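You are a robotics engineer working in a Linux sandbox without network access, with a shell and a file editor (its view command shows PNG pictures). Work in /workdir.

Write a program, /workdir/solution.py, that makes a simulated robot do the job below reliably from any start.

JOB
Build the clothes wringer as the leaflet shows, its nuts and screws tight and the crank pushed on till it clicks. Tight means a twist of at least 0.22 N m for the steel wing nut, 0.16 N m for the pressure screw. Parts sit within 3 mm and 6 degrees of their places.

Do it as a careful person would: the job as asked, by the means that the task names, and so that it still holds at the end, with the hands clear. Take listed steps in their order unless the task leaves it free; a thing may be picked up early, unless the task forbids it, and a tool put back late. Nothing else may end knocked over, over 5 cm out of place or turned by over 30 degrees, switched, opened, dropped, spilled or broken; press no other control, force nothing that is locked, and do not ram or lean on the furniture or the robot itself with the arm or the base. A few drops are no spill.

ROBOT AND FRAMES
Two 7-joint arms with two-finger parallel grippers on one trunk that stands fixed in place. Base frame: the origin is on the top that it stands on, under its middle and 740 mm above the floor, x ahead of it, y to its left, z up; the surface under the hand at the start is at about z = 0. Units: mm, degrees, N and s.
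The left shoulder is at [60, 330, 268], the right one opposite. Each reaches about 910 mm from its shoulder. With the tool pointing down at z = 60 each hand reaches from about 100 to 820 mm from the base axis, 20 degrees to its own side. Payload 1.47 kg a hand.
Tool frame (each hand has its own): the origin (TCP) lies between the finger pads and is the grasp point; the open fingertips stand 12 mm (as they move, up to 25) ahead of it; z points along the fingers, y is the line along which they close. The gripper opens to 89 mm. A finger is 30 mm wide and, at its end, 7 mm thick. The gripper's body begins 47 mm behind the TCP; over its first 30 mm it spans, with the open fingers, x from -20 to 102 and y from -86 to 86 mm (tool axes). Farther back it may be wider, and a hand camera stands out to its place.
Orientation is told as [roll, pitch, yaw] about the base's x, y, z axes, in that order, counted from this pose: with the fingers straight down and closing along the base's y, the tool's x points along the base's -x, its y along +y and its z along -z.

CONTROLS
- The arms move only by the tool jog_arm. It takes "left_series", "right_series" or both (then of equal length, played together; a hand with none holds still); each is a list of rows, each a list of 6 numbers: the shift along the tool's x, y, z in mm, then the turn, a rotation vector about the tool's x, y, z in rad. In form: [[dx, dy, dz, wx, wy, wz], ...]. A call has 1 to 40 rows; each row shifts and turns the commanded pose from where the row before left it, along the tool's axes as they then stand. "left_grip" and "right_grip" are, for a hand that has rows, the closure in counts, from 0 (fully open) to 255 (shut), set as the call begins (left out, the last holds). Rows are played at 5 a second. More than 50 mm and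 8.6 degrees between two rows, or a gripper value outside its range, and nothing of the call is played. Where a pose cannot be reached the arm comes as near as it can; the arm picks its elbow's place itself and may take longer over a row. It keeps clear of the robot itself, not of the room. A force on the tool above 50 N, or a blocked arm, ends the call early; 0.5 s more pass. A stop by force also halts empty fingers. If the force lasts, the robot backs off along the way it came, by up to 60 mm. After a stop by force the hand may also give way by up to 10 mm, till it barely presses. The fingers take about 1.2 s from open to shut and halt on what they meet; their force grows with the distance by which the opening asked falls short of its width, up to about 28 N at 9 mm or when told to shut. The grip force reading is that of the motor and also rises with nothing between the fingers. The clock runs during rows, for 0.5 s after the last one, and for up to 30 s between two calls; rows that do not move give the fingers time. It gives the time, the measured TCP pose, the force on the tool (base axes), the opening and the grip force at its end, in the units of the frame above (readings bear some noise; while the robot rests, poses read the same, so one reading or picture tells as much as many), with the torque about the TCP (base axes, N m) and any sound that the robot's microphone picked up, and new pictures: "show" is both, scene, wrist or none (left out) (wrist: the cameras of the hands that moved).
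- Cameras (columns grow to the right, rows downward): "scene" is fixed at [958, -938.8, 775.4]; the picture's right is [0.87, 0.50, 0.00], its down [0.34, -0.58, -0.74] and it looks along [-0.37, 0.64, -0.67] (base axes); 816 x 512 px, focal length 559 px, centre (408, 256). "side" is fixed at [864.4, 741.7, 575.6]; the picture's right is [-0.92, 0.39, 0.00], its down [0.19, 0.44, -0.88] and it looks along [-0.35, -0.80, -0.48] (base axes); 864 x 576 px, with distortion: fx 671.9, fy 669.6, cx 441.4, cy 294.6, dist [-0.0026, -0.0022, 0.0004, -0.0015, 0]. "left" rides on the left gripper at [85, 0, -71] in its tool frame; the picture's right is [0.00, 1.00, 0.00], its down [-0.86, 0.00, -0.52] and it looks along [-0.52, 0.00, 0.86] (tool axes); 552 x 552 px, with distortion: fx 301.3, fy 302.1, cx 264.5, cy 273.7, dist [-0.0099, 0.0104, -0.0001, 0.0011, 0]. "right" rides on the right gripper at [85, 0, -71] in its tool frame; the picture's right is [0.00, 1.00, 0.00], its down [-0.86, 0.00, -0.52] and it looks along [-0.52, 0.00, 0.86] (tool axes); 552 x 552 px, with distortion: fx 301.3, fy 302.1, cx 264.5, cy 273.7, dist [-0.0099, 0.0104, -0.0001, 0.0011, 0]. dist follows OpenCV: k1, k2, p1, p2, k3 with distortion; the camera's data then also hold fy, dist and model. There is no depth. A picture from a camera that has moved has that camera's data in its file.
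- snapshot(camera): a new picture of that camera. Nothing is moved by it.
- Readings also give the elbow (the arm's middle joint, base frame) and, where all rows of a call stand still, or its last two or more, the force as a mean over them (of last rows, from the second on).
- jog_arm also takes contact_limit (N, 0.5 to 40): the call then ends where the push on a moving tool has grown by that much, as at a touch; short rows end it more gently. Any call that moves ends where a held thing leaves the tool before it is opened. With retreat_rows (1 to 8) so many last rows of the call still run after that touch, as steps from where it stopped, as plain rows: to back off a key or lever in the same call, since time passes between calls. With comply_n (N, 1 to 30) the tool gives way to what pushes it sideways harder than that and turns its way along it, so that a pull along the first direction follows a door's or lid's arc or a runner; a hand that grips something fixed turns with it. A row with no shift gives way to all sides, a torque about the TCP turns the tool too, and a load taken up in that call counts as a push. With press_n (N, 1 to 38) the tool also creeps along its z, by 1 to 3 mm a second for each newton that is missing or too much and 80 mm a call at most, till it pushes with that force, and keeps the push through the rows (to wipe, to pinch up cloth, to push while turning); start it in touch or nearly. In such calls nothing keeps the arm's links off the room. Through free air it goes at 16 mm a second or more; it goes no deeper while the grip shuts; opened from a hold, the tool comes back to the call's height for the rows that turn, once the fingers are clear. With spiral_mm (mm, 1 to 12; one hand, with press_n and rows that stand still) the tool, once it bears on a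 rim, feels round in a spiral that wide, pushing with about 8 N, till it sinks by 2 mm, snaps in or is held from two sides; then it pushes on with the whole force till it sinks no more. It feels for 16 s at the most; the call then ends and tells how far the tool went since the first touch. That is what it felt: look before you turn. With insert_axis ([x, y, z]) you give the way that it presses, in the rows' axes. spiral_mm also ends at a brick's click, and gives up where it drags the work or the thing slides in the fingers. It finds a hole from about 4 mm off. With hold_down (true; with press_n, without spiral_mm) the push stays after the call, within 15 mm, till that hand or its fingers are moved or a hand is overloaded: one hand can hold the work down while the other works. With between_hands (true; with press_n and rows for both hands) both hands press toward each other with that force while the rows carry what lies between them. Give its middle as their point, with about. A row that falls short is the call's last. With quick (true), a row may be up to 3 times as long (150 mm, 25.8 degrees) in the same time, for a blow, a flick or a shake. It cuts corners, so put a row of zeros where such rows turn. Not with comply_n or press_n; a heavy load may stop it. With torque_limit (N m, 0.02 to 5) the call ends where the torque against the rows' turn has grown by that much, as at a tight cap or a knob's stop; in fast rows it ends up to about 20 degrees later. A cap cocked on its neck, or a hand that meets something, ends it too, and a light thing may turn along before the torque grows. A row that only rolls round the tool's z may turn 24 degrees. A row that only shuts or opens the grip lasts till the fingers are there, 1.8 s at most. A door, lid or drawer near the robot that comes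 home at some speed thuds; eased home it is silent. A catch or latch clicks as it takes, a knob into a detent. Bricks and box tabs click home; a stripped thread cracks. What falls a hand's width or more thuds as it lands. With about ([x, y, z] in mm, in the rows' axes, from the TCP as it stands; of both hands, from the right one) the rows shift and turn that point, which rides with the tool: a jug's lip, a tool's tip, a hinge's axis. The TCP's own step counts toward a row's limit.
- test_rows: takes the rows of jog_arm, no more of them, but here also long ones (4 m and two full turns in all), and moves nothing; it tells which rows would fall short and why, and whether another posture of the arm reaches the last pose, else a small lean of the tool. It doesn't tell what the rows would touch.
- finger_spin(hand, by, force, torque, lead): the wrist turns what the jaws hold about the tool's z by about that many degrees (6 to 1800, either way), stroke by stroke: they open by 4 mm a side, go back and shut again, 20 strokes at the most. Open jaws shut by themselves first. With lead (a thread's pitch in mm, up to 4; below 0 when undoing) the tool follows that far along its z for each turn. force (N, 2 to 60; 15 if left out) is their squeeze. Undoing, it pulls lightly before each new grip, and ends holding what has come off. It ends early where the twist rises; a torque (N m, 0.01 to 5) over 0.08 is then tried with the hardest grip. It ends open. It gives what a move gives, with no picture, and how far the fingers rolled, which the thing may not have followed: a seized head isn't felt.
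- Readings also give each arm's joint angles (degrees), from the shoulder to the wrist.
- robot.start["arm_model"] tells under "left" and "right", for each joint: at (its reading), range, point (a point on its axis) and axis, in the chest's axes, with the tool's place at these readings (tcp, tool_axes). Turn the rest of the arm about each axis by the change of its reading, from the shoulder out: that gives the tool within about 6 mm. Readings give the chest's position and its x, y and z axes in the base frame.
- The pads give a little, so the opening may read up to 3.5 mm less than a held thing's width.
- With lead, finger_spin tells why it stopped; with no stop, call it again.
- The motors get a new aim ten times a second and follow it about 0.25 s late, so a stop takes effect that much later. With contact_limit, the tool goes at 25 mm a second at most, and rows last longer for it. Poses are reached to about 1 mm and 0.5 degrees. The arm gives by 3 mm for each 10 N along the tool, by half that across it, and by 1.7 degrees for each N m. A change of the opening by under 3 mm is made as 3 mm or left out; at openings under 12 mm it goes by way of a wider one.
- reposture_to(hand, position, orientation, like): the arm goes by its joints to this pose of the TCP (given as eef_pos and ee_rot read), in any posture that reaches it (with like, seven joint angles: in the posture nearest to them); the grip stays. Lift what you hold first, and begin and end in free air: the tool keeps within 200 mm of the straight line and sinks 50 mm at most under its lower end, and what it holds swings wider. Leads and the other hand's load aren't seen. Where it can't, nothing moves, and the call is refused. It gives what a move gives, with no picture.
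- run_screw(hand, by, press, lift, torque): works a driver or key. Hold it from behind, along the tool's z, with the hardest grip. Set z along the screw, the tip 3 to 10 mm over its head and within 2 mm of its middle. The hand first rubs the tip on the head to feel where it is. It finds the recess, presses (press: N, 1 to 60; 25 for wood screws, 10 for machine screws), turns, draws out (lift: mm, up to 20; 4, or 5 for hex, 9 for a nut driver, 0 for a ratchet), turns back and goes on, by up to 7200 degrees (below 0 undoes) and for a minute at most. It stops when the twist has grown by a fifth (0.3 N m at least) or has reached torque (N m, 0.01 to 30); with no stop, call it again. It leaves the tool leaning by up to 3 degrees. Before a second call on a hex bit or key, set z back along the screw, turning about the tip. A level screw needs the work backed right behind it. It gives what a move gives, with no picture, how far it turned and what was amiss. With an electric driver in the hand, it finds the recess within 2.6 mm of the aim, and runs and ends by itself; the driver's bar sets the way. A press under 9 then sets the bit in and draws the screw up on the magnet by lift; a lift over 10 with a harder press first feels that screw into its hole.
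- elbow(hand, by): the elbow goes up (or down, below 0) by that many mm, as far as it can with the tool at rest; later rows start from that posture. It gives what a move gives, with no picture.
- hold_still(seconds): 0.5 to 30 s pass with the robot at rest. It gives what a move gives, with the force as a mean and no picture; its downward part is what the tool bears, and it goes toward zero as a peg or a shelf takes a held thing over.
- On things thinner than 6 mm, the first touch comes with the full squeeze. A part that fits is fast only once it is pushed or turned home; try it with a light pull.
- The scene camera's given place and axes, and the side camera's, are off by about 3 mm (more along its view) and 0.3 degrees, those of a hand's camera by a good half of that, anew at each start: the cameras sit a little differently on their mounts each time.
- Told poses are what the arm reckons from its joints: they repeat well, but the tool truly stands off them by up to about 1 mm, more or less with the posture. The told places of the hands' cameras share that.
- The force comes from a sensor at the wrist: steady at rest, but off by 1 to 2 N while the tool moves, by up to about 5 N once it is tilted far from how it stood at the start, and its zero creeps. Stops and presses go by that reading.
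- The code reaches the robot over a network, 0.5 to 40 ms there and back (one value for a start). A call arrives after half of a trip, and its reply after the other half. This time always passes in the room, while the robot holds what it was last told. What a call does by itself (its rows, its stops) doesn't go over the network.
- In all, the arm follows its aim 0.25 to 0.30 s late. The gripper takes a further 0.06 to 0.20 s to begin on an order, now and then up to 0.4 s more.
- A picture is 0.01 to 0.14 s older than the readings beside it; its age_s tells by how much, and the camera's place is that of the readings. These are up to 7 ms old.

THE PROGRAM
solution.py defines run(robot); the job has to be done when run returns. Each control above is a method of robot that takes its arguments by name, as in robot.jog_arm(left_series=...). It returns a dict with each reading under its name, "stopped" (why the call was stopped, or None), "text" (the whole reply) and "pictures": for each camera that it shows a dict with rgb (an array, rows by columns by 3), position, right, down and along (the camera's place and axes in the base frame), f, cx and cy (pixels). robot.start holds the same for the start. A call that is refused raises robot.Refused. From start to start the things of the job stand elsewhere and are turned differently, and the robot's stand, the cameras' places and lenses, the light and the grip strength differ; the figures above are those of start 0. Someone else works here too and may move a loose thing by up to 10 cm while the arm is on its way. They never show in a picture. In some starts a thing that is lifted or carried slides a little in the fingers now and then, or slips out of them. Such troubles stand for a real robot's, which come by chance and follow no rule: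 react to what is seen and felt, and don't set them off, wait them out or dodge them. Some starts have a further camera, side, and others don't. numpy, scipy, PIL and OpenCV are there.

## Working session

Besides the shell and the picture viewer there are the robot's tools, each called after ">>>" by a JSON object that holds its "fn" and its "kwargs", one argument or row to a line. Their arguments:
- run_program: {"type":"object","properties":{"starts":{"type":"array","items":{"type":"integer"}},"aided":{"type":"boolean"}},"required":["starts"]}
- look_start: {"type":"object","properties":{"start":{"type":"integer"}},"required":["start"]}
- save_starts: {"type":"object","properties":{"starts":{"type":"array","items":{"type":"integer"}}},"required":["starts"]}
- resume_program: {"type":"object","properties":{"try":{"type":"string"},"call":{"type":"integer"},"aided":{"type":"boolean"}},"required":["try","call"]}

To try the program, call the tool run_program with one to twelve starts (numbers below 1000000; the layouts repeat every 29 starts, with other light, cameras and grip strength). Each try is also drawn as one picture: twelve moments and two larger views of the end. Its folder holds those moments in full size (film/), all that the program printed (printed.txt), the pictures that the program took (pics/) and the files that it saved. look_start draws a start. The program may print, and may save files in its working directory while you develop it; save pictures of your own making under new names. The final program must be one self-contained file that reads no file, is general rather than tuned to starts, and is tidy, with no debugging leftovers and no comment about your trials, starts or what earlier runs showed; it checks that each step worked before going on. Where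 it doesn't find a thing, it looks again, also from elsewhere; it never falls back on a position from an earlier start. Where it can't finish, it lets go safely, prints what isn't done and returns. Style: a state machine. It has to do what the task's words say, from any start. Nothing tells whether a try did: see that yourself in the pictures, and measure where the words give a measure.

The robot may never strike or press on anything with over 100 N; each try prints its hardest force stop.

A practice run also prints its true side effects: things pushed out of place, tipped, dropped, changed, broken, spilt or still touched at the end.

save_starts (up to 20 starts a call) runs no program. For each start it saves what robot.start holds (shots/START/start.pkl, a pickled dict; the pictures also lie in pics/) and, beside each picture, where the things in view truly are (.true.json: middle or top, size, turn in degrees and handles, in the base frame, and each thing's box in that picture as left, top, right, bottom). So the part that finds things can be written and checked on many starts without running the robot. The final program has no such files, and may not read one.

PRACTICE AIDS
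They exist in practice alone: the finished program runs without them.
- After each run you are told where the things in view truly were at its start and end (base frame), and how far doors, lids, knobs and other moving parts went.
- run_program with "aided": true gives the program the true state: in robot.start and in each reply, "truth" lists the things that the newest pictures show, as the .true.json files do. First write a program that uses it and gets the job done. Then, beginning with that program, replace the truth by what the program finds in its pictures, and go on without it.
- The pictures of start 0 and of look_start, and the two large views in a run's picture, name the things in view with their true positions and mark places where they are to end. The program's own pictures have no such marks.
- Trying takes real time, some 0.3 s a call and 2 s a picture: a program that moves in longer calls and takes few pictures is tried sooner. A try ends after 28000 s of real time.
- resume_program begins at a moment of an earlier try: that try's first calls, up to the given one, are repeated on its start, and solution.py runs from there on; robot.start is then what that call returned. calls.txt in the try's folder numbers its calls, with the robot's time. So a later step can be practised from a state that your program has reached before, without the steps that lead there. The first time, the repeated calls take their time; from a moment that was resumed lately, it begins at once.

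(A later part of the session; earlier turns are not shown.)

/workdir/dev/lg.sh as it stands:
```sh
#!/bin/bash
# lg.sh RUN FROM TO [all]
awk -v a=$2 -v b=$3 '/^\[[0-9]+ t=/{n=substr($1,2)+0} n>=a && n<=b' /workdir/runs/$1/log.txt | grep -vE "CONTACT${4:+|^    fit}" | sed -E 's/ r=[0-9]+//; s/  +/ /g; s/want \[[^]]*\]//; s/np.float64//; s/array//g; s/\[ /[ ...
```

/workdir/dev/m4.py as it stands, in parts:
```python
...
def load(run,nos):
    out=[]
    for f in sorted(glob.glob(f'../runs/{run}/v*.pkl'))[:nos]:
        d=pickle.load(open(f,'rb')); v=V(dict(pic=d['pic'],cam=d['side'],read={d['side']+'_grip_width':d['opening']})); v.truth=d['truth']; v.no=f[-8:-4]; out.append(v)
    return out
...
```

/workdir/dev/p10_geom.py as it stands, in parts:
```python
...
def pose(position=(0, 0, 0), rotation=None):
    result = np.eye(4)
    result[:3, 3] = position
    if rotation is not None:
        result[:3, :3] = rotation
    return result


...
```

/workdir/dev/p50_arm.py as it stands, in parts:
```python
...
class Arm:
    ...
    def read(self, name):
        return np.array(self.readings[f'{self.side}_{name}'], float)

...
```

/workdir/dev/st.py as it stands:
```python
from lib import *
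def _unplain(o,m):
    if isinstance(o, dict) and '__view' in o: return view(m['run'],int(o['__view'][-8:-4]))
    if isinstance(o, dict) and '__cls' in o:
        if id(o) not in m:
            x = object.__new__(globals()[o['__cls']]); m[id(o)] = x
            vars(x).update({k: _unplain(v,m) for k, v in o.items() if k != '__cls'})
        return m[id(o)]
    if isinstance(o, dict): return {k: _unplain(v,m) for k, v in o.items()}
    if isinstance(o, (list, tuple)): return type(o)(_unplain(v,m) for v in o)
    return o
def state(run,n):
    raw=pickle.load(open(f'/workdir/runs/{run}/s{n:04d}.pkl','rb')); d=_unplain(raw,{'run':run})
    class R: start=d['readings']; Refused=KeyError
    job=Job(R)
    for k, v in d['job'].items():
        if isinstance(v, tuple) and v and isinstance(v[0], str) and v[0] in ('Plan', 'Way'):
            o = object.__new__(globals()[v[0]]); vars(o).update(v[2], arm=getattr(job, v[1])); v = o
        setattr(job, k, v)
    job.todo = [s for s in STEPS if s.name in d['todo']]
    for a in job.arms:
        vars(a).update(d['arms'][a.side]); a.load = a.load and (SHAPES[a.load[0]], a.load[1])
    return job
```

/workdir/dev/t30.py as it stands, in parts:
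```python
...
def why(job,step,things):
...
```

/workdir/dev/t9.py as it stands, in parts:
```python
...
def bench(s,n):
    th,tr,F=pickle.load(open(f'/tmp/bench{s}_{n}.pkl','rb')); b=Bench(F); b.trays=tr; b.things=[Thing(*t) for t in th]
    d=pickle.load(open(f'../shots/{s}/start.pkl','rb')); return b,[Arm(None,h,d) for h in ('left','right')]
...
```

```bash
cd /workdir/dev; cat > t31.py <<'E'
from t30 import *
for run,n in (('016_start26',729),('016_start9',896),('016_start8',270)):
    job=state(run,n); step=job.todo[0]; print(run,step.name,[ (t.kind,t.pose[:3,3]) for t in job.bench.doubted], job.last_seen)
    why(job,step,job.bench.doubted[:1])
E
python t31.py; ./lg.sh 016_start8 240 270 x| head -40;  ./lg.sh 016_start26 0 30 x| grep took
```

```text
016_start26 crank [('crank', array([ 604.05, -160.89,   15.17])), ('crank', array([ 604.84, -160.49,   15.26]))] [ 604.05 -160.89   15.17]
crank [ 604.05 -160.89   15.17] yaw 0 tilt 0 frame [ 470.39 -198.17   -0.23] 88
  left [ 0.   19.59 22.24] reach False wind 318 str 1.14 open None cl tray 4.0 cl [('board', -3.1)] fr 8.0 minz 8.0 goals [3]
  left [ 0.   19.59 22.24] reach False wind 138 str 1.14 open None cl tray 4.0 cl [('board', -3.1)] fr 8.0 minz 8.0 goals [2, 3]
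  left [ 0.   18.72 22.1 ] reach False wind 319 str 1.18 open None cl tray 4.0 cl [('board', -2.8)] fr 8.0 minz 8.0 goals [2]
  left [ 0.   18.72 22.1 ] reach False wind 139 str 1.18 open None cl tray 4.0 cl [('board', -2.8)] fr 8.0 minz 8.0 goals [1, 2]
  left [ 0.   18.45 21.51] reach False wind 320 str 1.22 open None cl tray 4.0 cl [('board', -2.5)] fr 8.0 minz 8.0 goals [1]
  left [ 0.   18.45 21.51] reach False wind 140 str 1.22 open None cl tray -1.5 cl [('board', -2.5)] fr 8.0 minz 1.5 goals [0, 1]
  left [ 0.   18.45 20.49] reach False wind 321 str 1.26 open None cl tray 4.0 cl [('board', -2.1)] fr 8.0 minz 8.0 goals []
  left [ 0.   18.45 20.49] reach False wind 141 str 1.26 open None cl tray -0.5 cl [('board', -2.1)] fr 8.0 minz -14.3 goals []
  right [ 0.   19.59 22.24] reach True wind 263 str 0.74 open None cl tray 4.0 cl [('board', -3.1)] fr 8.0 minz 8.0 goals [3]
  right [ 0.   19.59 22.24] reach True wind 83 str 0.74 open None cl tray 4.0 cl [('board', -3.1)] fr 8.0 minz 8.0 goals [2, 3]
  right [ 0.   18.72 22.1 ] reach True wind 266 str 0.75 open None cl tray 4.0 cl [('board', -2.8)] fr 8.0 minz 8.0 goals [2]
  right [ 0.   18.72 22.1 ] reach True wind 86 str 0.75 open None cl tray 4.0 cl [('board', -2.8)] fr 8.0 minz 8.0 goals [1, 2]
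  right [ 0.   18.45 21.51] reach True wind 269 str 0.76 open None cl tray 4.0 cl [('board', -2.5)] fr 8.0 minz 8.0 goals [1]
  right [ 0.   18.45 21.51] reach True wind 89 str 0.76 open None cl tray -1.5 cl [('board', -2.5)] fr 8.0 minz 1.5 goals [0, 1]
  right [ 0.   18.45 20.49] reach True wind 271 str 0.78 open None cl tray 4.0 cl [('board', -2.1)] fr 8.0 minz 8.0 goals []
  right [ 0.   18.45 20.49] reach True wind 91 str 0.78 open None cl tray -0.5 cl [('board', -2.1)] fr 8.0 minz -14.3 goals []
016_start9 crank [('crank', array([509.95, -64.43,  15.57]))] [444.3  -53.09 111.04]
crank [509.95 -64.43  15.57] yaw 68 tilt 1 frame [ 444.65 -218.61    1.02] 90
  left [ 0.   19.59 22.24] reach False wind 16 str 0.98 open None cl tray -1.7 cl [('board', -15.9)] fr -8.0 minz 8.6 goals []
  left [ 0.   19.59 22.24] reach False wind 196 str 0.98 open None cl tray -1.7 cl [('board', -15.9)] fr -8.0 minz 8.6 goals [2, 3]
  left [ 0.   18.72 22.1 ] reach False wind 15 str 1.03 open None cl tray -1.3 cl [('board', -17.4)] fr -6.0 minz 8.6 goals []
  left [ 0.   18.72 22.1 ] reach False wind 195 str 1.03 open None cl tray -1.3 cl [('board', -17.4)] fr -6.0 minz 8.6 goals [1, 2]
  left [ 0.   18.45 21.51] reach False wind 15 str 1.08 open None cl tray -2.5 cl [('board', -17.5)] fr -6.0 minz 8.7 goals []
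  left [ 0.   18.45 21.51] reach False wind 195 str 1.08 open None cl tray -2.5 cl [('board', -17.5)] fr -6.0 minz 0.6 goals [1]
  left [ 0.   18.45 20.49] reach False wind 14 str 1.12 open None cl tray -2.5 cl [('board', -14.0)] fr -7.2 minz 8.7 goals []
  left [ 0.   18.45 20.49] reach False wind 194 str 1.12 open None cl tray -2.5 cl [('board', -14.0)] fr -7.2 minz -15.1 goals []
  right [ 0.   19.59 22.24] reach True wind 315 str 0.81 open None cl tray -1.7 cl [('board', -15.9)] fr -8.0 minz 8.6 goals []
  right [ 0.   19.59 22.24] reach True wind 135 str 0.81 open None cl tray -1.7 cl [('board', -15.9)] fr -8.0 minz 8.6 goals [2, 3]
  right [ 0.   18.72 22.1 ] reach True wind 317 str 0.86 open None cl tray -1.3 cl [('board', -17.4)] fr -6.0 minz 8.6 goals []
  right [ 0.   18.72 22.1 ] reach True wind 137 str 0.86 open None cl tray -1.3 cl [('board', -17.4)] fr -6.0 minz 8.6 goals [1, 2]
  right [ 0.   18.45 21.51] reach True wind 319 str 0.9 open None cl tray -2.5 cl [('board', -17.5)] fr -6.0 minz 8.7 goals []
  right [ 0.   18.45 21.51] reach True wind 139 str 0.9 open None cl tray -2.5 cl [('board', -17.5)] fr -6.0 minz 0.6 goals [1]
  right [ 0.   18.45 20.49] reach True wind 320 str 0.93 open None cl tray -2.5 cl [('board', -14.0)] fr -7.2 minz 8.7 goals []
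  right [ 0.   18.45 20.49] reach True wind 140 str 0.93 open None cl tray -2.5 cl [('board', -14.0)] fr -7.2 minz -15.1 goals []
016_start8 left spring [('spring', array([669.28,  -9.68,   3.63])), ('spring', array([668.28,  -8.99,   3.36]))] [669.28  -9.68   3.63]
spring [669.28  -9.68   3.63] yaw 0 tilt 0 frame [442.19 -10.9   -0.09] 87
  left [ 0.    0.   42.46] reach True wind 299 str 0.96 open None cl tray 8.0 cl [] fr 8.0 minz 21.2 goals [0, 6]
  left [ 0.    0.   42.46] reach True wind 119 str 0.96 open None cl tray 8.0 cl [] fr 8.0 minz 21.2 goals [0, 6]
  left [ 0.    0.   42.46] reach True wind 29 str 0.96 open None cl tray 8.0 cl [] fr 8.0 minz 21.2 goals [3, 9]
  left [ 0.    0.   42.46] reach True wind 209 str 0.96 open None cl tray 8.0 cl [] fr 8.0 minz 21.2 goals [3, 9]
  right [ 0.    0.   42.46] reach True wind 242 str 0.94 open None cl tray 8.0 cl [] fr 8.0 minz 21.2 goals [0, 6]
  right [ 0.    0.   42.46] reach True wind 62 str 0.94 open None cl tray 8.0 cl [] fr 8.0 minz 21.2 goals [0, 6]
  right [ 0.    0.   42.46] reach True wind 332 str 0.94 open None cl tray 8.0 cl [] fr 8.0 minz 21.2 goals [3, 9]
  right [ 0.    0.   42.46] reach True wind 152 str 0.94 open None cl tray 8.0 cl [] fr 8.0 minz 21.2 goals [3, 9]
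[241 t=467] insert: right spring 
 t470 h 41.9/42.0 off [0.6 -0.2 -0.]  F [-0.2 0. -0.1] T [-0.03 0.01 0.] 
 t471 h 30.1/30.0 off [-0.4 0.2 -0.]  F [-0.2 -0.1 -0.1] T [-0.03 -0. 0.] 
[243 t=471] let_go: right spring 
[245 t=474] check: right spring 
 INSPECT right spring like 0.72 [0.34 0.52 -1.44 -0.34 -0.42 -0.]
 TRUTH spring in frame [-116.4 0.1 150.] yaw 89.0 tilt 2 minus mine [-0. 1.6 12.] frame err [-1.2 -0.1] 87.1
[252 t=492] choose: left spring 
[252 t=492] search: left spring 
 took in [('spring', 0.69, [668.0, -9.0, 3.0])] missing []
[254 t=496] choose: left spring 
[254 t=496] search: left spring 
 took in [] missing ['spring']
[256 t=498] choose: left spring 
[256 t=498] search: left spring 
 took in [] missing ['spring']
[258 t=501] choose: left spring 
[258 t=501] search: left spring 
 took in [] missing ['spring']
[261 t=509] choose: left spring 
[261 t=509] search: left spring 
 took in [] missing ['spring']
[264 t=517] choose: left spring 
[264 t=517] search: left spring 
 took in [] missing ['spring']
[267 t=526] choose: left spring 
[267 t=526] search: left spring 
 took in [] missing ['spring']
[270 t=534] choose: left spring 
[270 t=534] search: left spring 
 elbow {'hand': 'left', 'by': 15.53272846038658} -> [255.2, 286.0, 489.1]
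 took in [] missing ['spring']
 took in [('beam', 1.08, [532.0, 155.0, 21.0]), ('board', 1.11, [528.0, 228.0, 18.0]), ('bar', 0.93, [536.0, 86.0, 18.0]), ('pan', (1.07), [541.0, 18.0, 14.0]), ('crank',
```

```bash
cd /workdir/runs; for r in 012_* 013_* 014_* 015_* 016_*; do echo $r $(tail -1 $r/log.txt 2>/dev/null); done; python - <<'E'
import json,glob
for s in range(29):
    T={}
    for f in glob.glob(f'/workdir/shots/{s}/pics/*.true.json'):
        d=json.load(open(f)); d=d if isinstance(d,list) else d.get('things',d)
        for t in d: T[(t['name'],tuple(round(x) for x in t['centre'][:2]))]=t
    fr=[t for (n,_),t in T.items() if n=='wringer frame'][0]
    far=sorted([(round(min(((t['centre'][0]-60)**2+(t['centre'][1]-sy)**2)**.5 for sy in (330,-330))),n) for (n,_),t in T.items() if n!='wringer frame'])[::-1][:2]
    print(s,[round(x) for x in fr['centre'][:2]],round(fr['yaw']%180),far)
E
```

```text
012_start0 END ('insert', 'top beam') calls 329 t 560.9 real 2178
012_start1 END ('finish', None) calls 272 t 482.6 real 1773
012_start10 END ('finish', None) calls 207 t 456.7 real 2014
012_start14 END ('finish', 'near feed board') calls 76 t 198.0 real 671
012_start15 END ('insert', 'left pressure screw') calls 319 t 560.9 real 2453
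012_start22 END ('finish', None) calls 91 t 172.2 real 646
012_start23 END ('insert', 'right wing nut') calls 399 t 560.4 real 2683
012_start26 END ('finish', 'crank') calls 226 t 424.1 real 1641
012_start5 END ('finish', 'crank') calls 253 t 451.8 real 1687
012_start6 END ('finish', 'crank') calls 237 t 418.2 real 1547
012_start7 END ('finish', 'left spring') calls 252 t 442.3 real 1599
012_start8 END ('finish', 'crank') calls 220 t 432.1 real 1648
013_start26 END ('survey', 'drip pan') calls 43 t 75.5 real 242
014_start26 END ('recover', 'drip pan') calls 13 t 19.9 real 60
015_start26 END ('recover', 'drip pan') calls 19 t 24.6 real 82
016_start0 END ('approach', 'near feed board') calls 1105 t 2000.2 real 10123
016_start1 END ('recover', 'right pressure screw') calls 497 t 961.3 real 5299
016_start14 END ('finish', None) calls 715 t 1435.7 real 7691
016_start2 END ('finish', 'right wing nut') calls 444 t 760.0 real 3946
016_start23 END ('press_crank', 'crank') calls 1093 t 2001.1 real 10154
016_start26 END ('finish', 'crank') calls 756 t 1524.1 real 7663
016_start3 END ('finish', None) calls 793 t 1581.5 real 8099
016_start4 END ('finish', 'far feed board') calls 650 t 1338.4 real 7335
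016_start5 END ('finish', 'far feed board') calls 835 t 1605.8 real 8472
016_start7 END ('finish', 'far feed board') calls 666 t 1406.0 real 7344
016_start8 END ('finish', 'left spring') calls 283 t 572.8 real 2543
016_start9 END ('finish', 'crank') calls 925 t 1727.0 real 9324
0 [462, -173] 94 [(626, 'coil spring'), (609, 'brass bearing')]
1 [446, -176] 87 [(626, 'coil spring'), (615, 'brass bearing')]
2 [447, -210] 91 [(630, 'brass bearing'), (608, 'coil spring')]
3 [453, -207] 89 [(633, 'brass bearing'), (620, 'coil spring')]
4 [466, -228] 91 [(642, 'brass bearing'), (612, 'coil spring')]
5 [450, -200] 88 [(658, 'saddle block'), (633, 'brass bearing')]
6 [450, -214] 81 [(625, 'brass bearing'), (624, 'coil spring')]
7 [455, -113] 92 [(639, 'coil spring'), (620, 'brass bearing')]
8 [441, -11] 87 [(687, 'coil spring'), (644, 'steel wing nut')]
9 [444, -219] 90 [(633, 'brass bearing'), (612, 'coil spring')]
10 [444, -209] 88 [(654, 'brass bearing'), (612, 'coil spring')]
11 [452, -205] 82 [(630, 'coil spring'), (626, 'brass bearing')]
12 [442, -217] 93 [(631, 'brass bearing'), (626, 'coil spring')]
13 [452, -219] 92 [(641, 'brass bearing'), (612, 'coil spring')]
14 [467, -199] 92 [(627, 'coil spring'), (626, 'brass bearing')]
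15 [458, -202] 98 [(623, 'coil spring'), (613, 'brass bearing')]
16 [467, -212] 92 [(636, 'brass bearing'), (621, 'coil spring')]
17 [445, -213] 94 [(612, 'coil spring'), (605, 'brass bearing')]
18 [462, -197] 93 [(626, 'brass bearing'), (612, 'coil spring')]
19 [451, -224] 90 [(627, 'brass bearing'), (621, 'coil spring')]
20 [441, -224] 94 [(650, 'brass bearing'), (621, 'coil spring')]
21 [446, -211] 86 [(627, 'brass bearing'), (612, 'coil spring')]
22 [454, -201] 83 [(625, 'brass bearing'), (612, 'coil spring')]
23 [441, -157] 89 [(634, 'coil spring'), (612, 'steel wing nut')]
24 [442, -161] 96 [(639, 'coil spring'), (615, 'steel wing nut')]
25 [456, -201] 93 [(618, 'brass bearing'), (614, 'coil spring')]
26 [472, -199] 88 [(613, 'brass bearing'), (612, 'coil spring')]
27 [462, -220] 90 [(623, 'brass bearing'), (607, 'coil spring')]
28 [448, -216] 89 [(629, 'coil spring'), (626, 'brass bearing')]
```

```bash
cd /workdir/dev; cat > t32.py <<'E'
import re,sys,collections
for run in sys.argv[1:]:
    L=[(float(m[1]),m[2],m[3]) for m in re.finditer(r'^\[\d+ t=(\d+) r=\d+\] (\w+): ([a-z ]+?|None) ?(?:\(|$)',open(f'/workdir/runs/{run}/log.txt').read(),re.M)]
    A=collections.Counter();B=collections.Counter()
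    for a,b in zip(L,L[1:]): A[a[1]]+=b[0]-a[0]; B[a[2]]+=b[0]-a[0]
    print(run,{k:round(v) for k,v in A.items()}); print({k:round(v) for k,v in B.items()})
E
python t32.py 016_start14 016_start3; ./lg.sh 016_start14 330 420 | head -120
```

```text
016_start14 {'wake': 9, 'find_frame': 1, 'survey': 59, 'choose': 0, 'approach': 161, 'take': 109, 'carry': 198, 'insert': 188, 'let_go': 55, 'check': 93, 'try_beside': 10, 'recover': 12, 'search': 5, 'thread': 52, 'tighten': 443, 'press_crank': 37}
{'drip pan': 132, 'right bearing': 36, 'left bearing': 41, 'plain roller': 55, 'crank roller': 52, 'right saddle': 43, 'left saddle': 49, 'right spring': 44, 'left spring': 50, 'pressure bar': 54, 'top beam': 41, 'right wing nut': 160, 'left wing nut': 162, 'right pressure screw': 161, 'left pressure screw': 164, 'near feed board': 51, 'far feed board': 65, 'crank': 72, 'None': 0}
016_start3 {'wake': 9, 'find_frame': 1, 'survey': 59, 'choose': 0, 'approach': 218, 'take': 148, 'recover': 29, 'search': 21, 'carry': 220, 'insert': 167, 'let_go': 65, 'check': 85, 'thread': 52, 'tighten': 459, 'press_crank': 45}
{'drip pan': 156, 'right bearing': 37, 'left bearing': 43, 'plain roller': 55, 'crank roller': 44, 'right saddle': 38, 'left saddle': 47, 'right spring': 38, 'left spring': 34, 'pressure bar': 38, 'top beam': 37, 'right wing nut': 157, 'left wing nut': 162, 'right pressure screw': 167, 'left pressure screw': 162, 'near feed board': 147, 'far feed board': 131, 'crank': 85, 'None': 0}
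[332 t=606] take: right wing nut 
[335 t=612] carry: right wing nut (3.8, ([0.1 , -0.2 , 0. , 0.04, 0. , -0.02]))
 fit v337 nut d [-0.67 -0.2 -0.45 -0. -0.16 0.02] like -1.00
 fit v337 nut d [-0.49 -0.14 -1.53 0.13 1.03 0.01] like -1.00
 fit v337 frame d [0.47 0.05 0.07 -0.01 0.01 -0.1] like 0.28
 fit v339 nut d [0.15 -0.05 -0.02 -0.01 -0.1 0.] like -1.00
 fit v339 nut d [-0.02 -0.11 -0.97 -0.16 -0.69 0.01] like -1.00
 fit v339 frame d [-0.15 -0.16 0.16 0.02 0.02 -0.03] like 0.30
 t622 h 13.0/12.4 off [-1.3 0.9 -0.]  F [0.1 -0.2 0.2] T [0. 0.04 -0.01] 
 t623 h 12.1/11.2 off [-0.1 0. -0.]  F [0.2 -0.1 0.1] T [0.03 0.06 -0.02] 
 t624 h 10.9/10.0 off [-0. -0. -0.]  F [0.1 -0.1 0.3] T [0.01 0.05 -0.01] 
[342 t=624] insert: right wing nut 
 STOP t626 h 6.6/6.6 off [0.4 -1.1 -0.]  F [0.2 -2.6 1.2] T [-0.09 0.09 0.] 
 t627 h 6.6/5.5 off [0.4 -1.1 -0.]  F [-0.3 -3.4 3.1] T [-0.12 0.12 0.] 
[344 t=627] thread: right wing nut 
 t630 h 6.3/5.2 off [0.5 -0.6 -0.]  F [-1.1 -4.1 3.4] T [0.01 0.04 0.02] spin 87 w 3.8
 t634 h 6.2/4.9 off [0.8 -0.6 -0.]  F [2.3 -2.6 2.3] T [-0.1 -0.01 0.02] spin 174 w 3.8
 t637 h 5.8/4.5 off [0.9 -1.1 0.]  F [-0.4 -1. 3.6] T [-0.04 0.05 0.02] spin 260 w 3.8
 t638 h 5.8/8.0 off [0.9 -1.1 0.]  F [3.9 1.7 -4.2] T [0.03 -0.07 -0.] spin 260 w 3.8
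 t640 h 5.8/5.8 off [0.9 -1.2 0.]  F [0.2 -0. 0.1] T [-0.02 0.01 -0.03] spin 260 w 3.8
[349 t=640] tighten: right wing nut 
 t643 h 5.9/5.8 off [0.5 -0.8 -0.]  F [0.1 0.1 0.5] T [-0.02 0.03 -0.02] spin 80 w 46.1
 t648 h 5.5/5.3 off [0.6 -0.7 0.]  F [-0.2 -0.5 0.4] T [0.02 -0. -0.04] spin 260 w 3.8
 t651 h 5.5/5.3 off [0.9 -1.7 -0.]  F [-0.3 -0.1 -0.] T [0. -0.01 -0.02] spin 80 w 46.1
 t658 h 5.1/4.8 off [0.5 -0.1 0.]  F [-0.7 2.5 0.1] T [0.24 0.01 -0.] spin 260 w 3.8
 t662 h 4.9/4.8 off [1.1 -1.1 -0.]  F [-0.3 0.1 0.3] T [-0.04 -0.01 -0.01] spin 80 w 46.1
 t667 h 4.2/4.3 off [0.5 -0.7 0.]  F [-1.3 -3.5 0.7] T [0. 0.06 0.03] spin 260 w 3.8
 t671 h 4.2/4.3 off [0.6 -0.6 -0.]  F [0. 0.6 0.4] T [-0.1 0.04 0.] spin 80 w 46.1
 t676 h 4.0/3.8 off [0.8 -1.6 0.]  F [-0.8 -0.4 0.1] T [-0.01 -0. 0.] spin 260 w 3.8
 t679 h 4.1/3.8 off [0.3 -0. -0.]  F [-0.1 -0.2 0.5] T [0.02 0.01 -0.01] spin 80 w 46.1
 t685 h 3.2/3.3 off [0.8 -1.5 0.]  F [-0.6 -0.6 0.3] T [-0.02 0.01 0.] spin 260 w 3.8
 t688 h 3.1/3.3 off [1.2 -0. -0.]  F [0. 0. 0.2] T [-0. 0.04 0.] spin 80 w 46.1
 t694 h 3.0/2.8 off [0.4 -0.8 0.]  F [0.1 -1.5 0.4] T [-0.09 -0.01 -0.02] spin 260 w 3.8
 t697 h 2.8/2.8 off [1.1 -0.5 -0.]  F [0.2 0.4 0.2] T [-0.08 0.05 -0.01] spin 80 w 46.1
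 t703 h 2.3/2.3 off [0.7 -1.2 0.]  F [-0.8 -0.8 0.5] T [-0.09 -0.06 -0.05] spin 260 w 3.8
 t706 h 2.1/2.3 off [0.7 -0.6 -0.]  F [-0.3 0.2 0.2] T [-0.05 -0.03 0.] spin 80 w 46.1
 t713 h 2.6/1.8 off [0.8 -1.1 0.]  F [-0.1 0.1 0.5] T [0.16 0.04 -0.04] spin 260 w 3.8
 t716 h 2.1/1.8 off [0.7 -0.6 -0.]  F [-0.5 0.3 0.5] T [-0.05 -0.06 -0.01] spin 80 w 46.1
 t722 h 1.7/1.3 off [0.7 -0.9 0.]  F [-0.5 3.5 0.3] T [0.14 0.04 0.03] spin 260 w 3.8
 t726 h 1.5/1.3 off [0.8 -0.5 -0.]  F [-0.4 0.2 0.4] T [-0.05 -0.04 -0.01] spin 80 w 46.1
 t733 h 1.0/0.8 off [0.7 -0.9 0.]  F [-0.4 -0.1 0.3] T [0.01 -0.02 -0.03] spin 260 w 3.8
 t736 h 1.0/0.8 off [0.2 -0.9 -0.]  F [-0.5 0.3 0.3] T [-0.06 -0.04 -0.01] spin 80 w 46.1
 #382 jog_arm stopped in row 9 (right hand): the torque grew by the amount asked; the commanded pose is now the measured one []
 STOP t740 h 0.4/0.4 off [0.9 -0.9 -0.]  F [-1.9 -0.2 1.6] T [-0.11 -0.14 -0.06] spin 260 w 3.8
 t742 h 0.5/0.3 off [1. -0.8 0.]  F [-0.4 3.1 0.6] T [-0.03 -0.38 0.08] spin 182 w 3.8
 #384 jog_arm stopped in row 4 (right hand): the torque grew by the amount asked; the commanded pose is now the measured one []
 STOP t743 h 0.6/0.6 off [1. -0.8 0.]  F [-2. 0.8 1.3] T [-0.11 -0.21 -0.17] spin 260 w 3.8
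 t744 h 0.6/0.3 off [1. -0.9 0.]  F [0.3 3. 0.3] T [0.03 0.06 0.23] spin 193 w 3.8
 t746 h 0.6/0.3 off [1. -1. 0.]  F [-0.1 0.6 0.5] T [-0.18 -0.38 0.21] spin 195 w 3.8
 t747 h 0.6/0.3 off [1. -1. 0.]  F [-0.6 -2.6 1.] T [-0.14 -0.11 0.3] spin 197 w 4.5
 t748 h 0.6/0.3 off [1. -1. 0.]  F [2.4 0.7 0.3] T [-0. -0.04 0.27] spin 199 w 4.5
 t750 h 0.6/0.3 off [1. -1. 0.]  F [-0.5 -0. 0.5] T [-0.04 0.22 0.36] spin 201 w 4.5
[389 t=750] let_go: right wing nut 
[391 t=753] check: right wing nut 
 elbow {'hand': 'right', 'by': 15.130165407729805} -> [89.9, -276.0, 559.0]
 fit v394 nut d [0.18 0.53 -0.58 0.32 2.1 1.4] like 0.37
 fit v394 nut d [0.5 1.07 -1.61 0.97 2.75 1.65] like 0.39
 INSPECT right wing nut like 0.86 [0.18 0.53 -0.58 0.32 2.1 1.4]
 TRUTH nut in frame [-117.3 19.7 209.5] yaw -78.0 tilt 0 minus mine [0.3 0.7 9.5] frame err [0. 0.2] 91.8
[394 t=757] choose: left wing nut 
[394 t=757] approach: left wing nut ('right', ([0. , 0. , 36.98]), 0.0, 17.5, 0.0, True, 0)
 elbow {'hand': 'right', 'by': 50.51448033740877} -> [271.8, -337.0, 477.2]
 fit v397 nut d [0.22 0.46 0.03 -0.02 0.2 -0.56] like 0.48
 fit v397 nut d [-0.2 0.31 -0.87 0.41 0.27 0.13] like 0.47
 fit v399 nut d [-0.77 0.21 0.37 -0.33 0.62 -0.16] like 0.57
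 fit v399 nut d [-0.1 0.07 0.32 -0.15 0.49 -0.38] like 0.55
 TRUTH nut in frame [-117.3 19.7 209.5] yaw -78.0 tilt 0 minus mine [-224.7 -63.5 205.9] frame err [0. 0.2] 91.8
[399 t=766] take: left wing nut 
[402 t=772] carry: left wing nut (3.8, ([0.3 , 0.3 , 0.5 , -0.05, 0.05, -0.02]))
 fit v404 nut d [0. 0. 0. -0. 0. 0.] like -1.00
 fit v404 nut d [0. 0. 0. -0. 0. 0.] like -1.00
 fit v404 frame d [0.25 -0.79 0.19 -0. 0.04 0.04] like 0.36
 fit v406 nut d [0. 0. 0. -0. -0. 0.] like -1.00
 fit v406 nut d [0. 0. 0. -0. -0. 0.] like -1.00
 fit v406 frame d [0.01 0.01 0.17 0.01 -0. -0.01] like 0.39
 t778 h 12.7/12.4 off [2.3 0.9 0.]  F [0.3 0.1 0.1] T [0.01 0.04 -0.03] 
 t780 h 11.5/11.2 off [0.8 0.1 0.]  F [-0.2 0.1 -0.] T [-0. -0.06 -0.02] 
 t781 h 10.1/10.0 off [-0.4 0. 0.]  F [-0.3 0.1 0.2] T [0.04 -0.03 -0.03] 
[409 t=781] insert: left wing nut 
 STOP t782 h 9.9/9.2 off [-0.2 -0. 0.]  F [-0.6 0.5 0.4] T [0.03 -0.05 -0.03] 
 t783 h 9.9/8.8 off [-0.2 0. 0.]  F [-2.5 0.7 0.1] T [0.06 0.04 -0.02] 
 t784 h 9.9/7.7 off [-0.2 -0. 0.]  F [-1.1 1.2 2.5] T [0.02 -0.01 -0.02] 
 t785 h 9.0/6.6 off [-0.1 1.2 0.]  F [0.2 3.4 3.7] T [0.11 -0.01 -0.07] 
[413 t=785] thread: left wing nut 
 t789 h 8.6/6.3 off [-0.2 0.7 -0.]  F [0.2 4.6 5.6] T [-0.04 -0.01 0.02] spin 87 w 3.8
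 t792 h 8.1/6.0 off [-0.5 1.2 -0.]  F [-0.4 2.2 4.5] T [0.09 -0.06 0.03] spin 174 w 3.8
 t796 h 8.2/5.6 off [-0.6 1.5 0.]  F [-0.8 3. 4.4] T [0.03 -0.02 0.01] spin 261 w 3.8
 t797 h 8.2/10.4 off [-0.6 1.5 0.]  F [-2.2 -1.7 -4.6] T [-0.05 0.07 -0.] spin 261 w 3.8
 t798 h 8.2/8.2 off [-0.6 1.5 0.]  F [-1. -0.2 -2.4] T [-0.02 0.04 0.01] spin 261 w 3.8
[418 t=798] tighten: left wing nut 
 t801 h 8.4/8.2 off [-0.5 1.5 -0.]  F [-0. 0. 0.2] T [0.01 0. -0.01] spin 81 w 46.1
 t808 h 7.8/7.7 off [-0.5 0.8 0.]  F [-1.7 -3.3 -0.] T [-0. 0.02 -0.05] spin 262 w 3.8
 t812 h 8.3/7.7 off [-0.5 1.1 -0.]  F [-0.5 0.2 0.1] T [-0.01 -0.06 -0.02] spin 82 w 46.1
 t818 h 7.7/7.2 off [-0.5 1. 0.]  F [-0.4 0.2 0.1] T [-0.04 -0.05 -0.03] spin 262 w 3.8
 t821 h 7.5/7.2 off [-0.8 0.7 -0.]  F [0.1 0.4 0.3] T [-0.05 0.02 -0.01] spin 82 w 46.1
 t828 h 6.9/6.7 off [-0.5 1.5 0.]  F [0.1 0.2 -0.2] T [0. -0.02 -0.02] spin 262 w 3.8
 t831 h 7.2/6.7 off [-1. 0.4 -0.]  F [-0.2 0.6 0.1] T [-0.08 -0.04 -0.02] spin 82 w 46.1
 t837 h 6.7/6.2 off [-0.2 2. 0.]  F [1.7 3.2 0.8] T [-0.04 -0.05 0.02] spin 262 w 3.8
 t840 h 6.5/6.2 off [-1.2 1.3 -0.]  F [-0. 0.5 -0.] T [-0.06 -0.02 -0.03] spin 82 w 46.1
 t847 h 6.1/5.7 off [-0.4 1.2 0.]  F [-0.5 -0.1 -0.1] T [-0.02 -0.01 -0.02] spin 262 w 3.8
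 t851 h 6.3/5.7 off [-0.7 1.7 -0.]  F [-0.3 0.7 -0.1] T [-0.08 -0.03 -0.01] spin 82 w 46.1
 t858 h 6.7/5.2 off [-0.4 0.9 0.]  F [-1.2 -2.9 1.8] T [0.04 -0.01 0.02] spin 262 w 3.8
 t861 h 5.7/5.2 off [-0.4 0.6 -0.]  F [-0.3 0.5 0.1] T [-0.06 -0.06 -0.02] spin 82 w 46.1
 t867 h 5.1/4.7 off [-0.3 1.4 0.]  F [-0.2 3.8 0.7] T [-0.01 -0.05 0.02] spin 262 w 3.8
 t870 h 5.3/4.7 off [-0.6 1.4 -0.]  F [-0.4 0.4 0.1] T [-0.03 -0.06 -0.01] spin 82 w 46.1
 t876 h 4.7/4.2 off [-0.3 0.4 0.]  F [0.7 -3.3 -0.] T [-0.01 -0.05 0.01] spin 262 w 3.8
 t880 h 4.8/4.2 off [-0.3 0.6 -0.]  F [-0.3 0.1 -0.4] T [-0.02 -0.05 -0.02] spin 82 w 46.1
 t886 h 4.3/3.7 off [-0.5 1.5 0.]  F [-0.2 0.8 -0.2] T [0. -0.07 -0.04] spin 262 w 3.8
 t890 h 4.8/3.7 off [-0.4 1.4 -0.]  F [-0.5 -0.2 -0.4] T [0.03 -0.08 -0.02] spin 82 w 46.1
 t895 h 4.4/3.2 off [-0.7 1. 0.]  F [-0.3 0.2 -0.1] T [-0.02 -0. -0.04] spin 262 w 3.8
 t898 h 4.2/3.2 off [-0.9 0.9 -0.]  F [-0.2 0.5 0.1] T [-0.06 -0.04 -0.02] spin 82 w 46.1
 #451 jog_arm stopped in row 9 (right hand): the torque grew by the amount asked; the commanded pose is now the measured one []
 STOP t902 h 3.5/3.5 off [-0.5 1.1 -0.]  F [-1.3 1.3 0.6] T [0. -0.26 -0.06] spin 262 w 3.8
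 t904 h 3.5/2.7 off [-0.5 1. 0.]  F [1.8 4.7 2.9] T [-0.01 -0.26 0.05] spin 180 w 3.8
 #453 jog_arm stopped in row 3 (right hand): the torque grew by the amount asked; the commanded pose is now the measured one []
 STOP t905 h 3.5/3.5 off [-0.5 1. 0.]  F [-0.8 0.4 0.5] T [-0.04 -0.22 -0.22] spin 262 w 3.8
 t906 h 3.5/2.7 off [-0.4 1. 0.]  F [1.9 1.1 2.3] T [-0.03 0.01 0.16] spin 188 w 3.8
 t907 h 3.5/2.7 off [-0.4 1. 0.]  F [2.4 1. 2.3] T [-0.02 0.06 0.2] spin 190 w 3.8
 t909 h 3.5/2.7 off [-0.5 1. 0.]  F [-0.6 -2.3 1.7] T [-0.1 0.22 0.16] spin 192 w 3.8
 t910 h 3.5/2.7 off [-0.4 1. 0.]  F [0.3 0.1 2.5] T [-0.09 -0.24 0.28] spin 194 w 3.8
```

```bash
cd /workdir/runs; python - <<'E'
import re,glob
for f in sorted(glob.glob('01[0-9]_*/log.txt')):
    L=open(f).read().split('\n'); st=None
    for i,l in enumerate(L):
        if l.startswith('['): st=l
        if l.startswith('Setback'):
            if 'row 1 steps' in l: continue
            print(f[:11],re.sub(r' r=\d+','',st)[:48],'|',l[9:95])
E
```

```text
012_start0/ [56 t=124] carry: right bearing (33.2, array([-0 | the right arm did not arrive: stopped in row 4 (right hand): the held thing left the t
012_start14 [26 t=61] approach: near feed board ('left', arr | the board is no longer where it was
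012_start14 [40 t=82] take: near feed board  | the fingers shut to 19.8 mm on the board
012_start15 [41 t=88] insert: top beam  | the part sticks on its way in
012_start15 [169 t=262] try_beside: right pressure screw  | the right pressure screw has slid in the fingers
012_start15 [192 t=304] try_beside: right pressure screw  | the right pressure screw has slid in the fingers
012_start23 [42 t=91] insert: top beam  | the part sticks on its way in
012_start23 [176 t=264] insert: right wing nut  | the part sticks on its way in
012_start23 [293 t=432] insert: right wing nut  | the part sticks on its way in
012_start26 [149 t=272] press_crank: crank  | the crank does not click
012_start5/ [176 t=310] press_crank: crank  | the crank does not click
012_start6/ [154 t=269] press_crank: crank  | the crank does not click
012_start7/ [216 t=369] approach: left spring ('right', arra | the spring is no longer where it was
012_start8/ [144 t=273] press_crank: crank  | the crank does not click
014_start26 [4 t=11] find_frame: drip pan  | the left arm did not arrive: it fell short
014_start26 [7 t=15] find_frame: drip pan  | the left arm did not arrive: it fell short
014_start26 [10 t=18] find_frame: drip pan  | the left arm did not arrive: it fell short
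015_start26 [4 t=11] find_frame: drip pan  | the left arm did not arrive: it fell short
015_start26 [9 t=18] find_frame: drip pan  | the left arm did not arrive: it fell short
015_start26 [14 t=21] find_frame: drip pan  | the left arm did not arrive: it fell short
016_start0/ [191 t=285] try_beside: drip pan  | the drip pan does not go in
016_start0/ [196 t=301] carry: drip pan (50.0, array([-0.5 , | the frame is no longer where it was
016_start0/ [232 t=370] approach: drip pan ('right', array([ | the pan is no longer where it was
016_start0/ [436 t=715] try_beside: crank roller  | the crank roller does not go in
016_start0/ [807 t=1441] try_beside: right pressure screw  | the right pressure screw has slid in the fingers
016_start0/ [840 t=1479] try_beside: right pressure screw  | the right pressure screw has slid in the fingers
016_start0/ [982 t=1810] take: near feed board  | the fingers shut to 4.8 mm on the board
016_start1/ [478 t=949] thread: right pressure screw  | stopped in row 8 (right hand): the force on the tool passed its limit at 50 N (the rea
016_start14 [238 t=452] approach: left spring ('right', arra | the spring is no longer where it was
016_start14 [638 t=1302] take: far feed board  | the fingers shut to 0.0 mm on the board
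016_start2/ [369 t=667] try_beside: right wing nut  | the right wing nut does not go in
016_start2/ [384 t=684] try_beside: right wing nut  | the right wing nut has slid in the fingers
016_start2/ [427 t=732] try_beside: right wing nut  | the right wing nut has slid in the fingers
016_start2/ [429 t=733] recover: right wing nut  | the right arm was stopped: stopped in row 3 (right hand): the held thing left the tool
016_start2/ [436 t=743] approach: right wing nut ('right', a | the right arm did not arrive: stopped in row 12 (right hand): the force on the tool pa
016_start2/ [441 t=752] search: right wing nut  | the right arm did not arrive: stopped in row 9 (right hand): the force on the tool pas
016_start2/ [442 t=755] search: right wing nut  | the right arm did not arrive: stopped in row 9 (right hand): the force on the tool pas
016_start23 [59 t=139] carry: right bearing (33.2, array([ 0 | the right arm did not arrive: stopped in row 5 (right hand): the held thing left the t
016_start23 [472 t=956] try_beside: right pressure screw  | the right pressure screw has slid in the fingers
016_start23 [561 t=1060] try_beside: right pressure screw  | the right pressure screw does not go in
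016_start23 [654 t=1168] try_beside: right pressure screw  | the right pressure screw does not go in
016_start23 [892 t=1645] take: near feed board  | the fingers shut to 3.2 mm on the board
016_start23 [905 t=1672] take: near feed board  | the fingers shut to 0.0 mm on the board
016_start23 [918 t=1700] take: near feed board  | the fingers shut to 0.0 mm on the board
016_start23 [930 t=1723] take: near feed board  | the fingers shut to 0.0 mm on the board
016_start23 [943 t=1745] take: near feed board  | the fingers shut to 0.0 mm on the board
016_start23 [955 t=1768] take: near feed board  | the fingers shut to 0.0 mm on the board
016_start23 [989 t=1832] take: far feed board  | the fingers shut to 0.0 mm on the board
016_start23 [1001 t=1852] take: far feed board  | the fingers shut to 0.0 mm on the board
016_start23 [1013 t=1870] take: far feed board  | the fingers shut to 0.0 mm on the board
016_start26 [54 t=126] try_beside: drip pan  | the drip pan has slid in the fingers
016_start26 [606 t=1254] take: near feed board  | the fingers shut to 0.0 mm on the board
016_start26 [666 t=1352] take: far feed board  | the fingers shut to 0.0 mm on the board
016_start3/ [35 t=96] take: drip pan  | the fingers met something beside the pan
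016_start3/ [186 t=373] approach: left saddle ('right', arra | the saddle is no longer where it was
016_start3/ [600 t=1256] take: near feed board  | the fingers shut to 29.3 mm on the board
016_start3/ [691 t=1415] carry: far feed board (45.5, array( | the right arm did not arrive: stopped in row 4 (right hand): the held thing left the t
016_start3/ [701 t=1428] take: far feed board  | the fingers met something beside the board
016_start3/ [714 t=1446] take: far feed board  | the right arm was stopped: stopped in row 4 (right hand): the held thing left the tool
016_start4/ [519 t=1064] try_beside: left pressure screw  | the left pressure screw has slid in the fingers
016_start4/ [622 t=1284] carry: far feed board (44.0, array( | the right arm did not arrive: stopped in row 17 (right hand): the held thing left the 
016_start4/ [637 t=1312] take: far feed board  | the fingers shut to 2.0 mm on the board
016_start5/ [607 t=1241] take: near feed board  | the fingers shut to 27.9 mm on the board
016_start5/ [642 t=1310] take: near feed board  | the fingers shut to 26.9 mm on the board
016_start5/ [674 t=1361] take: near feed board  | the fingers shut to 24.8 mm on the board
016_start5/ [686 t=1385] take: near feed board  | the fingers shut to 0.0 mm on the board
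016_start5/ [761 t=1503] take: far feed board  | the fingers met something beside the board
016_start5/ [772 t=1518] take: far feed board  | the fingers met something beside the board
016_start5/ [783 t=1533] take: far feed board  | the fingers met something beside the board
016_start5/ [794 t=1548] take: far feed board  | the fingers met something beside the board
016_start5/ [805 t=1563] take: far feed board  | the fingers met something beside the board
016_start5/ [816 t=1578] take: far feed board  | the fingers met something beside the board
016_start5/ [827 t=1593] take: far feed board  | the fingers met something beside the board
016_start7/ [59 t=144] carry: right bearing (32.8, array([-0 | the right arm did not arrive: stopped in row 7 (right hand): the held thing left the t
016_start7/ [320 t=608] take: right wing nut  | the right arm was stopped: stopped in row 4 (right hand): the held thing left the tool
016_start9/ [498 t=1027] try_beside: left pressure screw  | the left pressure screw has slid in the fingers
016_start9/ [549 t=1087] try_beside: left pressure screw  | the left pressure screw has slid in the fingers
016_start9/ [641 t=1192] try_beside: left pressure screw  | the left pressure screw does not go in
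016_start9/ [728 t=1382] take: near feed board  | the fingers shut to 26.4 mm on the board
016_start9/ [760 t=1434] take: near feed board  | the fingers shut to 0.0 mm on the board
016_start9/ [886 t=1641] check: crank  | the crank is not to be seen in its place
```

```bash
cd /workdir/dev; ./lg.sh 016_start0 375 450 | cut -c1-120 | head -130
```

```text
[376 t=641] insert: crank roller 
 t642 h 5.4/4.7 off [-1.2 -0.5 0.1]  F [0.2 1. 0.5] T [-0.06 -0.04 0.01] 
 STOP t644 h 5.2/4.7 off [-1.1 -0.3 0.1]  F [0. 0.2 0.5] T [0.01 -0.01 0.01] 
 t645 h 5.3/4.1 off [-1.1 -0.2 -0.3]  F [-0.5 1.6 3.] T [0.02 -0.21 0.17] 
 t646 h 5.0/3.0 off [-1.4 -0.4 -0.5]  F [-1.5 1.3 4.6] T [0.06 -0.38 0.14] 
 t647 h 4.8/1.9 off [-1.4 -0.5 -0.3]  F [-1.3 0.6 5.5] T [0.03 -0.36 0.01] 
 t648 h 4.7/0.8 off [-1.5 -0.6 -0.3]  F [-1.7 1.1 8.2] T [0.02 -0.39 0.05] 
[382 t=648] try_beside: crank roller 
 t650 h 7.1/9.2 off [-1.6 0.5 0.1]  F [0.1 -3.3 -1.9] T [-0.09 -0.12 0.03] 
 t651 h 7.4/9.1 off [-1.6 0.6 0.1]  F [-1.2 -7.9 -3.1] T [-0.22 0.12 0.05] 
 t652 h 7.2/7.9 off [-1.4 0.5 0.1]  F [-1.6 -2.6 0.5] T [-0.09 -0.02 0.06] 
 t653 h 6.7/6.7 off [-1. 0.2 0.1]  F [-0.1 -0.4 -0.1] T [0. 0.02 -0.] 
[386 t=653] insert: crank roller 
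 t655 h 5.9/4.7 off [-0.9 -0.2 0.7]  F [-0.3 1.2 1.8] T [0.03 -0.04 -0.13] 
 t656 h 5.8/4.7 off [-0.9 -0.2 0.7]  F [-0.4 1. 2.] T [0.01 -0.08 -0.1] 
 t657 h 5.2/3.7 off [-1.2 -0. 0.7]  F [-0.7 0.5 2.] T [-0.01 -0.18 0.01] 
 t658 h 4.8/2.6 off [-1.3 -0.1 0.5]  F [-1.3 0.5 4.4] T [0.03 -0.44 0.03] 
 STOP t660 h 4.8/2.6 off [-1.1 0.3 0.3]  F [0.3 -0.6 2.2] T [0.03 -0.16 -0.04] 
 t661 h 5.2/2.6 off [-1.9 0.2 0.3]  F [1.3 0. 1.5] T [0.05 -0.13 0.02] 
 t662 h 5.2/2.6 off [-2. 0.2 0.3]  F [1. 0.1 1.4] T [0.05 -0.11 0.02] 
 t663 h 4.9/1.5 off [-2. -0.1 0.1]  F [-0.5 0.3 4.] T [-0.02 -0.01 -0.07] 
 t664 h 4.8/0.4 off [-1.9 -0.1 0.1]  F [-0.8 0.4 5.7] T [-0. -0.37 0.08] 
 t666 h 4.8/-0.7 off [-1.9 -0.3 0.1]  F [-0.9 0.3 8.6] T [0. -0.13 -0.09] 
[396 t=666] try_beside: crank roller 
 t667 h 8.1/9.3 off [-2. 0.6 0.1]  F [-0.2 -3.1 -2.1] T [-0.11 -0. -0.05] 
 fit v398 crank roller d [0.36 -0. -3.86 -0. 0.47 -0.04] like 0.83
 fit v398 crank roller d [0.21 -0. -3.97 0. 0.46 -0.05] like 0.83
 t668 h 8.4/9.2 off [-1.9 0.6 0.1]  F [-2.2 -6.8 -3.5] T [-0.22 0.1 0.] 
 t669 h 8.4/8.0 off [-1.8 0.6 0.1]  F [-1.8 -3.3 -0.7] T [-0.1 0.02 -0.02] 
 t671 h 8.8/6.8 off [-0.9 0.1 0.3]  F [-0.5 -0.3 0.2] T [-0.01 -0.02 0.] 
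[401 t=671] insert: crank roller 
 t672 h 6.8/4.8 off [-2.1 -0.4 0.1]  F [0.1 0.5 0.3] T [-0.05 0. -0.01] 
 STOP t674 h 4.8/4.2 off [-1.9 0.4 0.1]  F [-0.1 -0.5 0.9] T [-0.04 -0.02 -0.04] 
 t675 h 5.1/3.7 off [-1.8 0.4 0.1]  F [-0.6 0.1 3.1] T [0.04 -0.29 0.] 
 t676 h 4.8/2.6 off [-1.9 0.4 -0.1]  F [-1.1 0.2 5.] T [-0.01 -0.39 0.] 
 t677 h 4.7/1.5 off [-1.8 0.2 -0.3]  F [-1.6 0.3 8.5] T [0.02 -0.42 -0.06] 
[406 t=677] try_beside: crank roller 
 t679 h 6.2/9.2 off [-1.8 0.6 0.1]  F [1. -6. -3.6] T [-0.14 0.05 0.] 
 t680 h 6.3/9.1 off [-1.7 0.5 0.1]  F [-2. -7.7 -3.8] T [-0.17 0.04 0.09] 
 t681 h 6.3/7.9 off [-1.5 0.6 0.1]  F [-1.4 -4.4 -1.1] T [-0.06 0.12 -0.] 
 t682 h 6.1/6.7 off [-1.3 0.6 0.1]  F [-1.6 -2.9 1.1] T [-0.02 0.12 0.02] 
[410 t=682] insert: crank roller 
 t684 h 5.4/4.7 off [-0.8 -1. 0.1]  F [-2.3 0.3 2.4] T [0.04 -0.14 0.03] 
 t685 h 5.3/4.3 off [-0.7 -1. 0.1]  F [-1.7 0.4 2.3] T [0.02 -0.16 0.01] 
 t686 h 5.0/3.2 off [-1. 0.1 0.1]  F [-0.6 0.1 3.7] T [0.06 -0.31 0.02] 
 t687 h 4.8/2.1 off [-0.9 0. 0.1]  F [-1.1 0.3 5.2] T [0.03 -0.06 -0.09] 
 t688 h 4.7/1.0 off [-1. -0.3 -0.1]  F [-1.6 0.3 8.3] T [-0.01 -0.3 -0.12] 
[415 t=688] try_beside: crank roller 
 t690 h 6.3/9.2 off [-1.2 0.5 0.1]  F [0.6 -5.7 -3.5] T [-0.13 -0. 0.01] 
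 t691 h 6.5/9.1 off [-1.2 0.6 0.1]  F [0.4 -9.3 -4.8] T [-0.16 -0.05 0.05] 
 t692 h 6.6/7.9 off [-0.9 0.6 0.1]  F [-2. -4.1 -0.6] T [-0.04 -0.05 0.27] 
 t694 h 8.1/6.7 off [0.4 -0.7 0.1]  F [-0.6 -1.1 0.3] T [0.01 -0.03 0.] 
[419 t=694] insert: crank roller 
 t696 h 6.2/4.7 off [-1. -1. 0.1]  F [0.1 1.4 0.6] T [0.06 -0.05 -0.] 
 STOP t697 h 5.8/4.7 off [-1.2 -1. 0.1]  F [-0.3 -0. -0.1] T [0.04 -0.02 -0.] 
 t698 h 5.8/4.7 off [-1.2 -0.5 0.5]  F [-0.1 1.1 0.3] T [0.08 -0.04 -0.15] 
 t700 h 5.8/3.6 off [-0.9 -0.6 0.3]  F [-2.2 1.8 2.2] T [0.06 -0.02 -0.16] 
 t701 h 5.0/2.5 off [-0.9 -0.7 0.3]  F [-0.9 1. 3.4] T [0.03 -0.21 0.] 
 t702 h 4.8/1.4 off [-0.9 -0.9 0.1]  F [-1. 0.6 5.5] T [0.02 -0.43 0.02] 
 t703 h 4.8/0.3 off [-0.9 -1. 0.1]  F [-0.6 0.4 9.3] T [0.04 -0.24 -0.03] 
[426 t=703] try_beside: crank roller 
 t704 h 7.1/9.3 off [-1.5 0.4 0.1]  F [-0.3 -3.6 -2.2] T [-0.06 0.02 -0.03] 
 fit v428 crank roller d [0.4 -0.01 -3.87 -0. 0.44 -0.06] like 0.84
 fit v428 crank roller d [0.28 -0. -3.97 -0. 0.44 -0.07] like 0.85
 t706 h 7.4/9.2 off [-1.2 0.6 0.1]  F [-1.4 -9.6 -4.1] T [-0.18 -0.13 0.13] 
 t707 h 7.3/8.0 off [-1.2 0.6 0.1]  F [-1.4 -5. 0.] T [-0.07 0.03 -0.02] 
 t708 h 7.0/6.8 off [-0.9 0.4 0.3]  F [-0.5 -0.8 0.4] T [-0.05 0.01 0.01] 
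[431 t=708] insert: crank roller 
 t710 h 5.7/4.8 off [-0.8 0.4 -0.1]  F [0.2 -0.1 0.7] T [-0.03 -0.05 0.09] 
 STOP t712 h 4.9/4.8 off [-1.1 0.4 -0.1]  F [0.3 -1. 1.1] T [-0.05 -0.05 0.09] 
 t713 h 4.9/3.8 off [-1.1 0.3 -0.3]  F [-0.1 -0.3 2.6] T [-0.04 -0.08 0.06] 
 t714 h 4.9/2.7 off [-1.1 0.2 -0.3]  F [-0.4 0.6 5.6] T [0.01 -0.07 0.07] 
 t715 h 4.9/1.6 off [-1.1 0.1 -0.3]  F [-0.8 0.7 8.3] T [-0.04 -0.4 -0.03] 
[436 t=715] try_beside: crank roller 
 t717 h 6.8/9.4 off [-1.8 0.5 0.1]  F [1. -5.2 -3.] T [-0.19 -0.01 0.1] 
Setback: the crank roller does not go in
[437 t=717] recover: crank roller 
 STOP t719 h 16.1/16.1 off [-1.2 1. 0.1]  F [-0.5 -3.8 2.8] T [-0.09 0.09 0.13] 
[440 t=722] carry: crank roller (39.6, ([-0.4 , -0.1 , -6.6 , 0.01, -0.06, -0.01]))
 fit v442 crank roller d [0.16 -0.99 -0.68 -0. -0.49 0.18] like 0.25
 fit v442 crank roller d [0.32 0.01 -5.5 0. -1.52 -0.04] like 0.58
 fit v442 frame d [0.4 0.2 0.16 -0.03 -0.01 -0.05] like 0.50
 fit v445 crank roller d [-0.19 0.01 -0.06 0. -0.03 0.01] like 0.65
 fit v445 crank roller d [-0.39 0.01 -0.11 0. -0.04 0.01] like 0.65
 fit v445 frame d [-0.08 -0.02 -0.23 0. -0.01 -0.04] like 0.38
 t729 h 97.0/98.4 off [-0.9 1.7 0.3]  F [0.2 0.2 0.3] T [-0.01 0.06 -0.] 
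 t731 h 96.1/97.2 off [1. 0.1 -0.7]  F [0.3 -0.1 -0.] T [0.03 0.07 -0.] 
 t732 h 94.8/96.0 off [-0.5 -0.1 0.5]  F [0.5 0.1 0.1] T [-0.02 0.09 -0.] 
[448 t=732] insert: crank roller 
 t738 h 69.1/70.0 off [-1.2 0.1 -0.3]  F [-0. -0.8 0.] T [0.02 0.07 0.08] 
 t742 h 4.3/5.0 off [-0.3 0.4 -0.5]  F [0.4 -0.4 0.3] T [-0.04 0.07 0.07] 
 STOP t744 h 0.9/0.9 off [0.3 -0.4 -0.5]  F [-0.2 -0.2 1.9] T [-0. -0.2 -0.03] 
 t745 h 0.8/-0.2 off [0.3 -0.5 -0.5]  F [-0.1 -0.2 2.3] T [0.02 -0.17 -0.03] 
 t746 h 0.7/-1.3 off [0.1 0.2 -0.7]  F [0.7 -0.2 4.5] T [-0.04 -0.35 0.05] 
```

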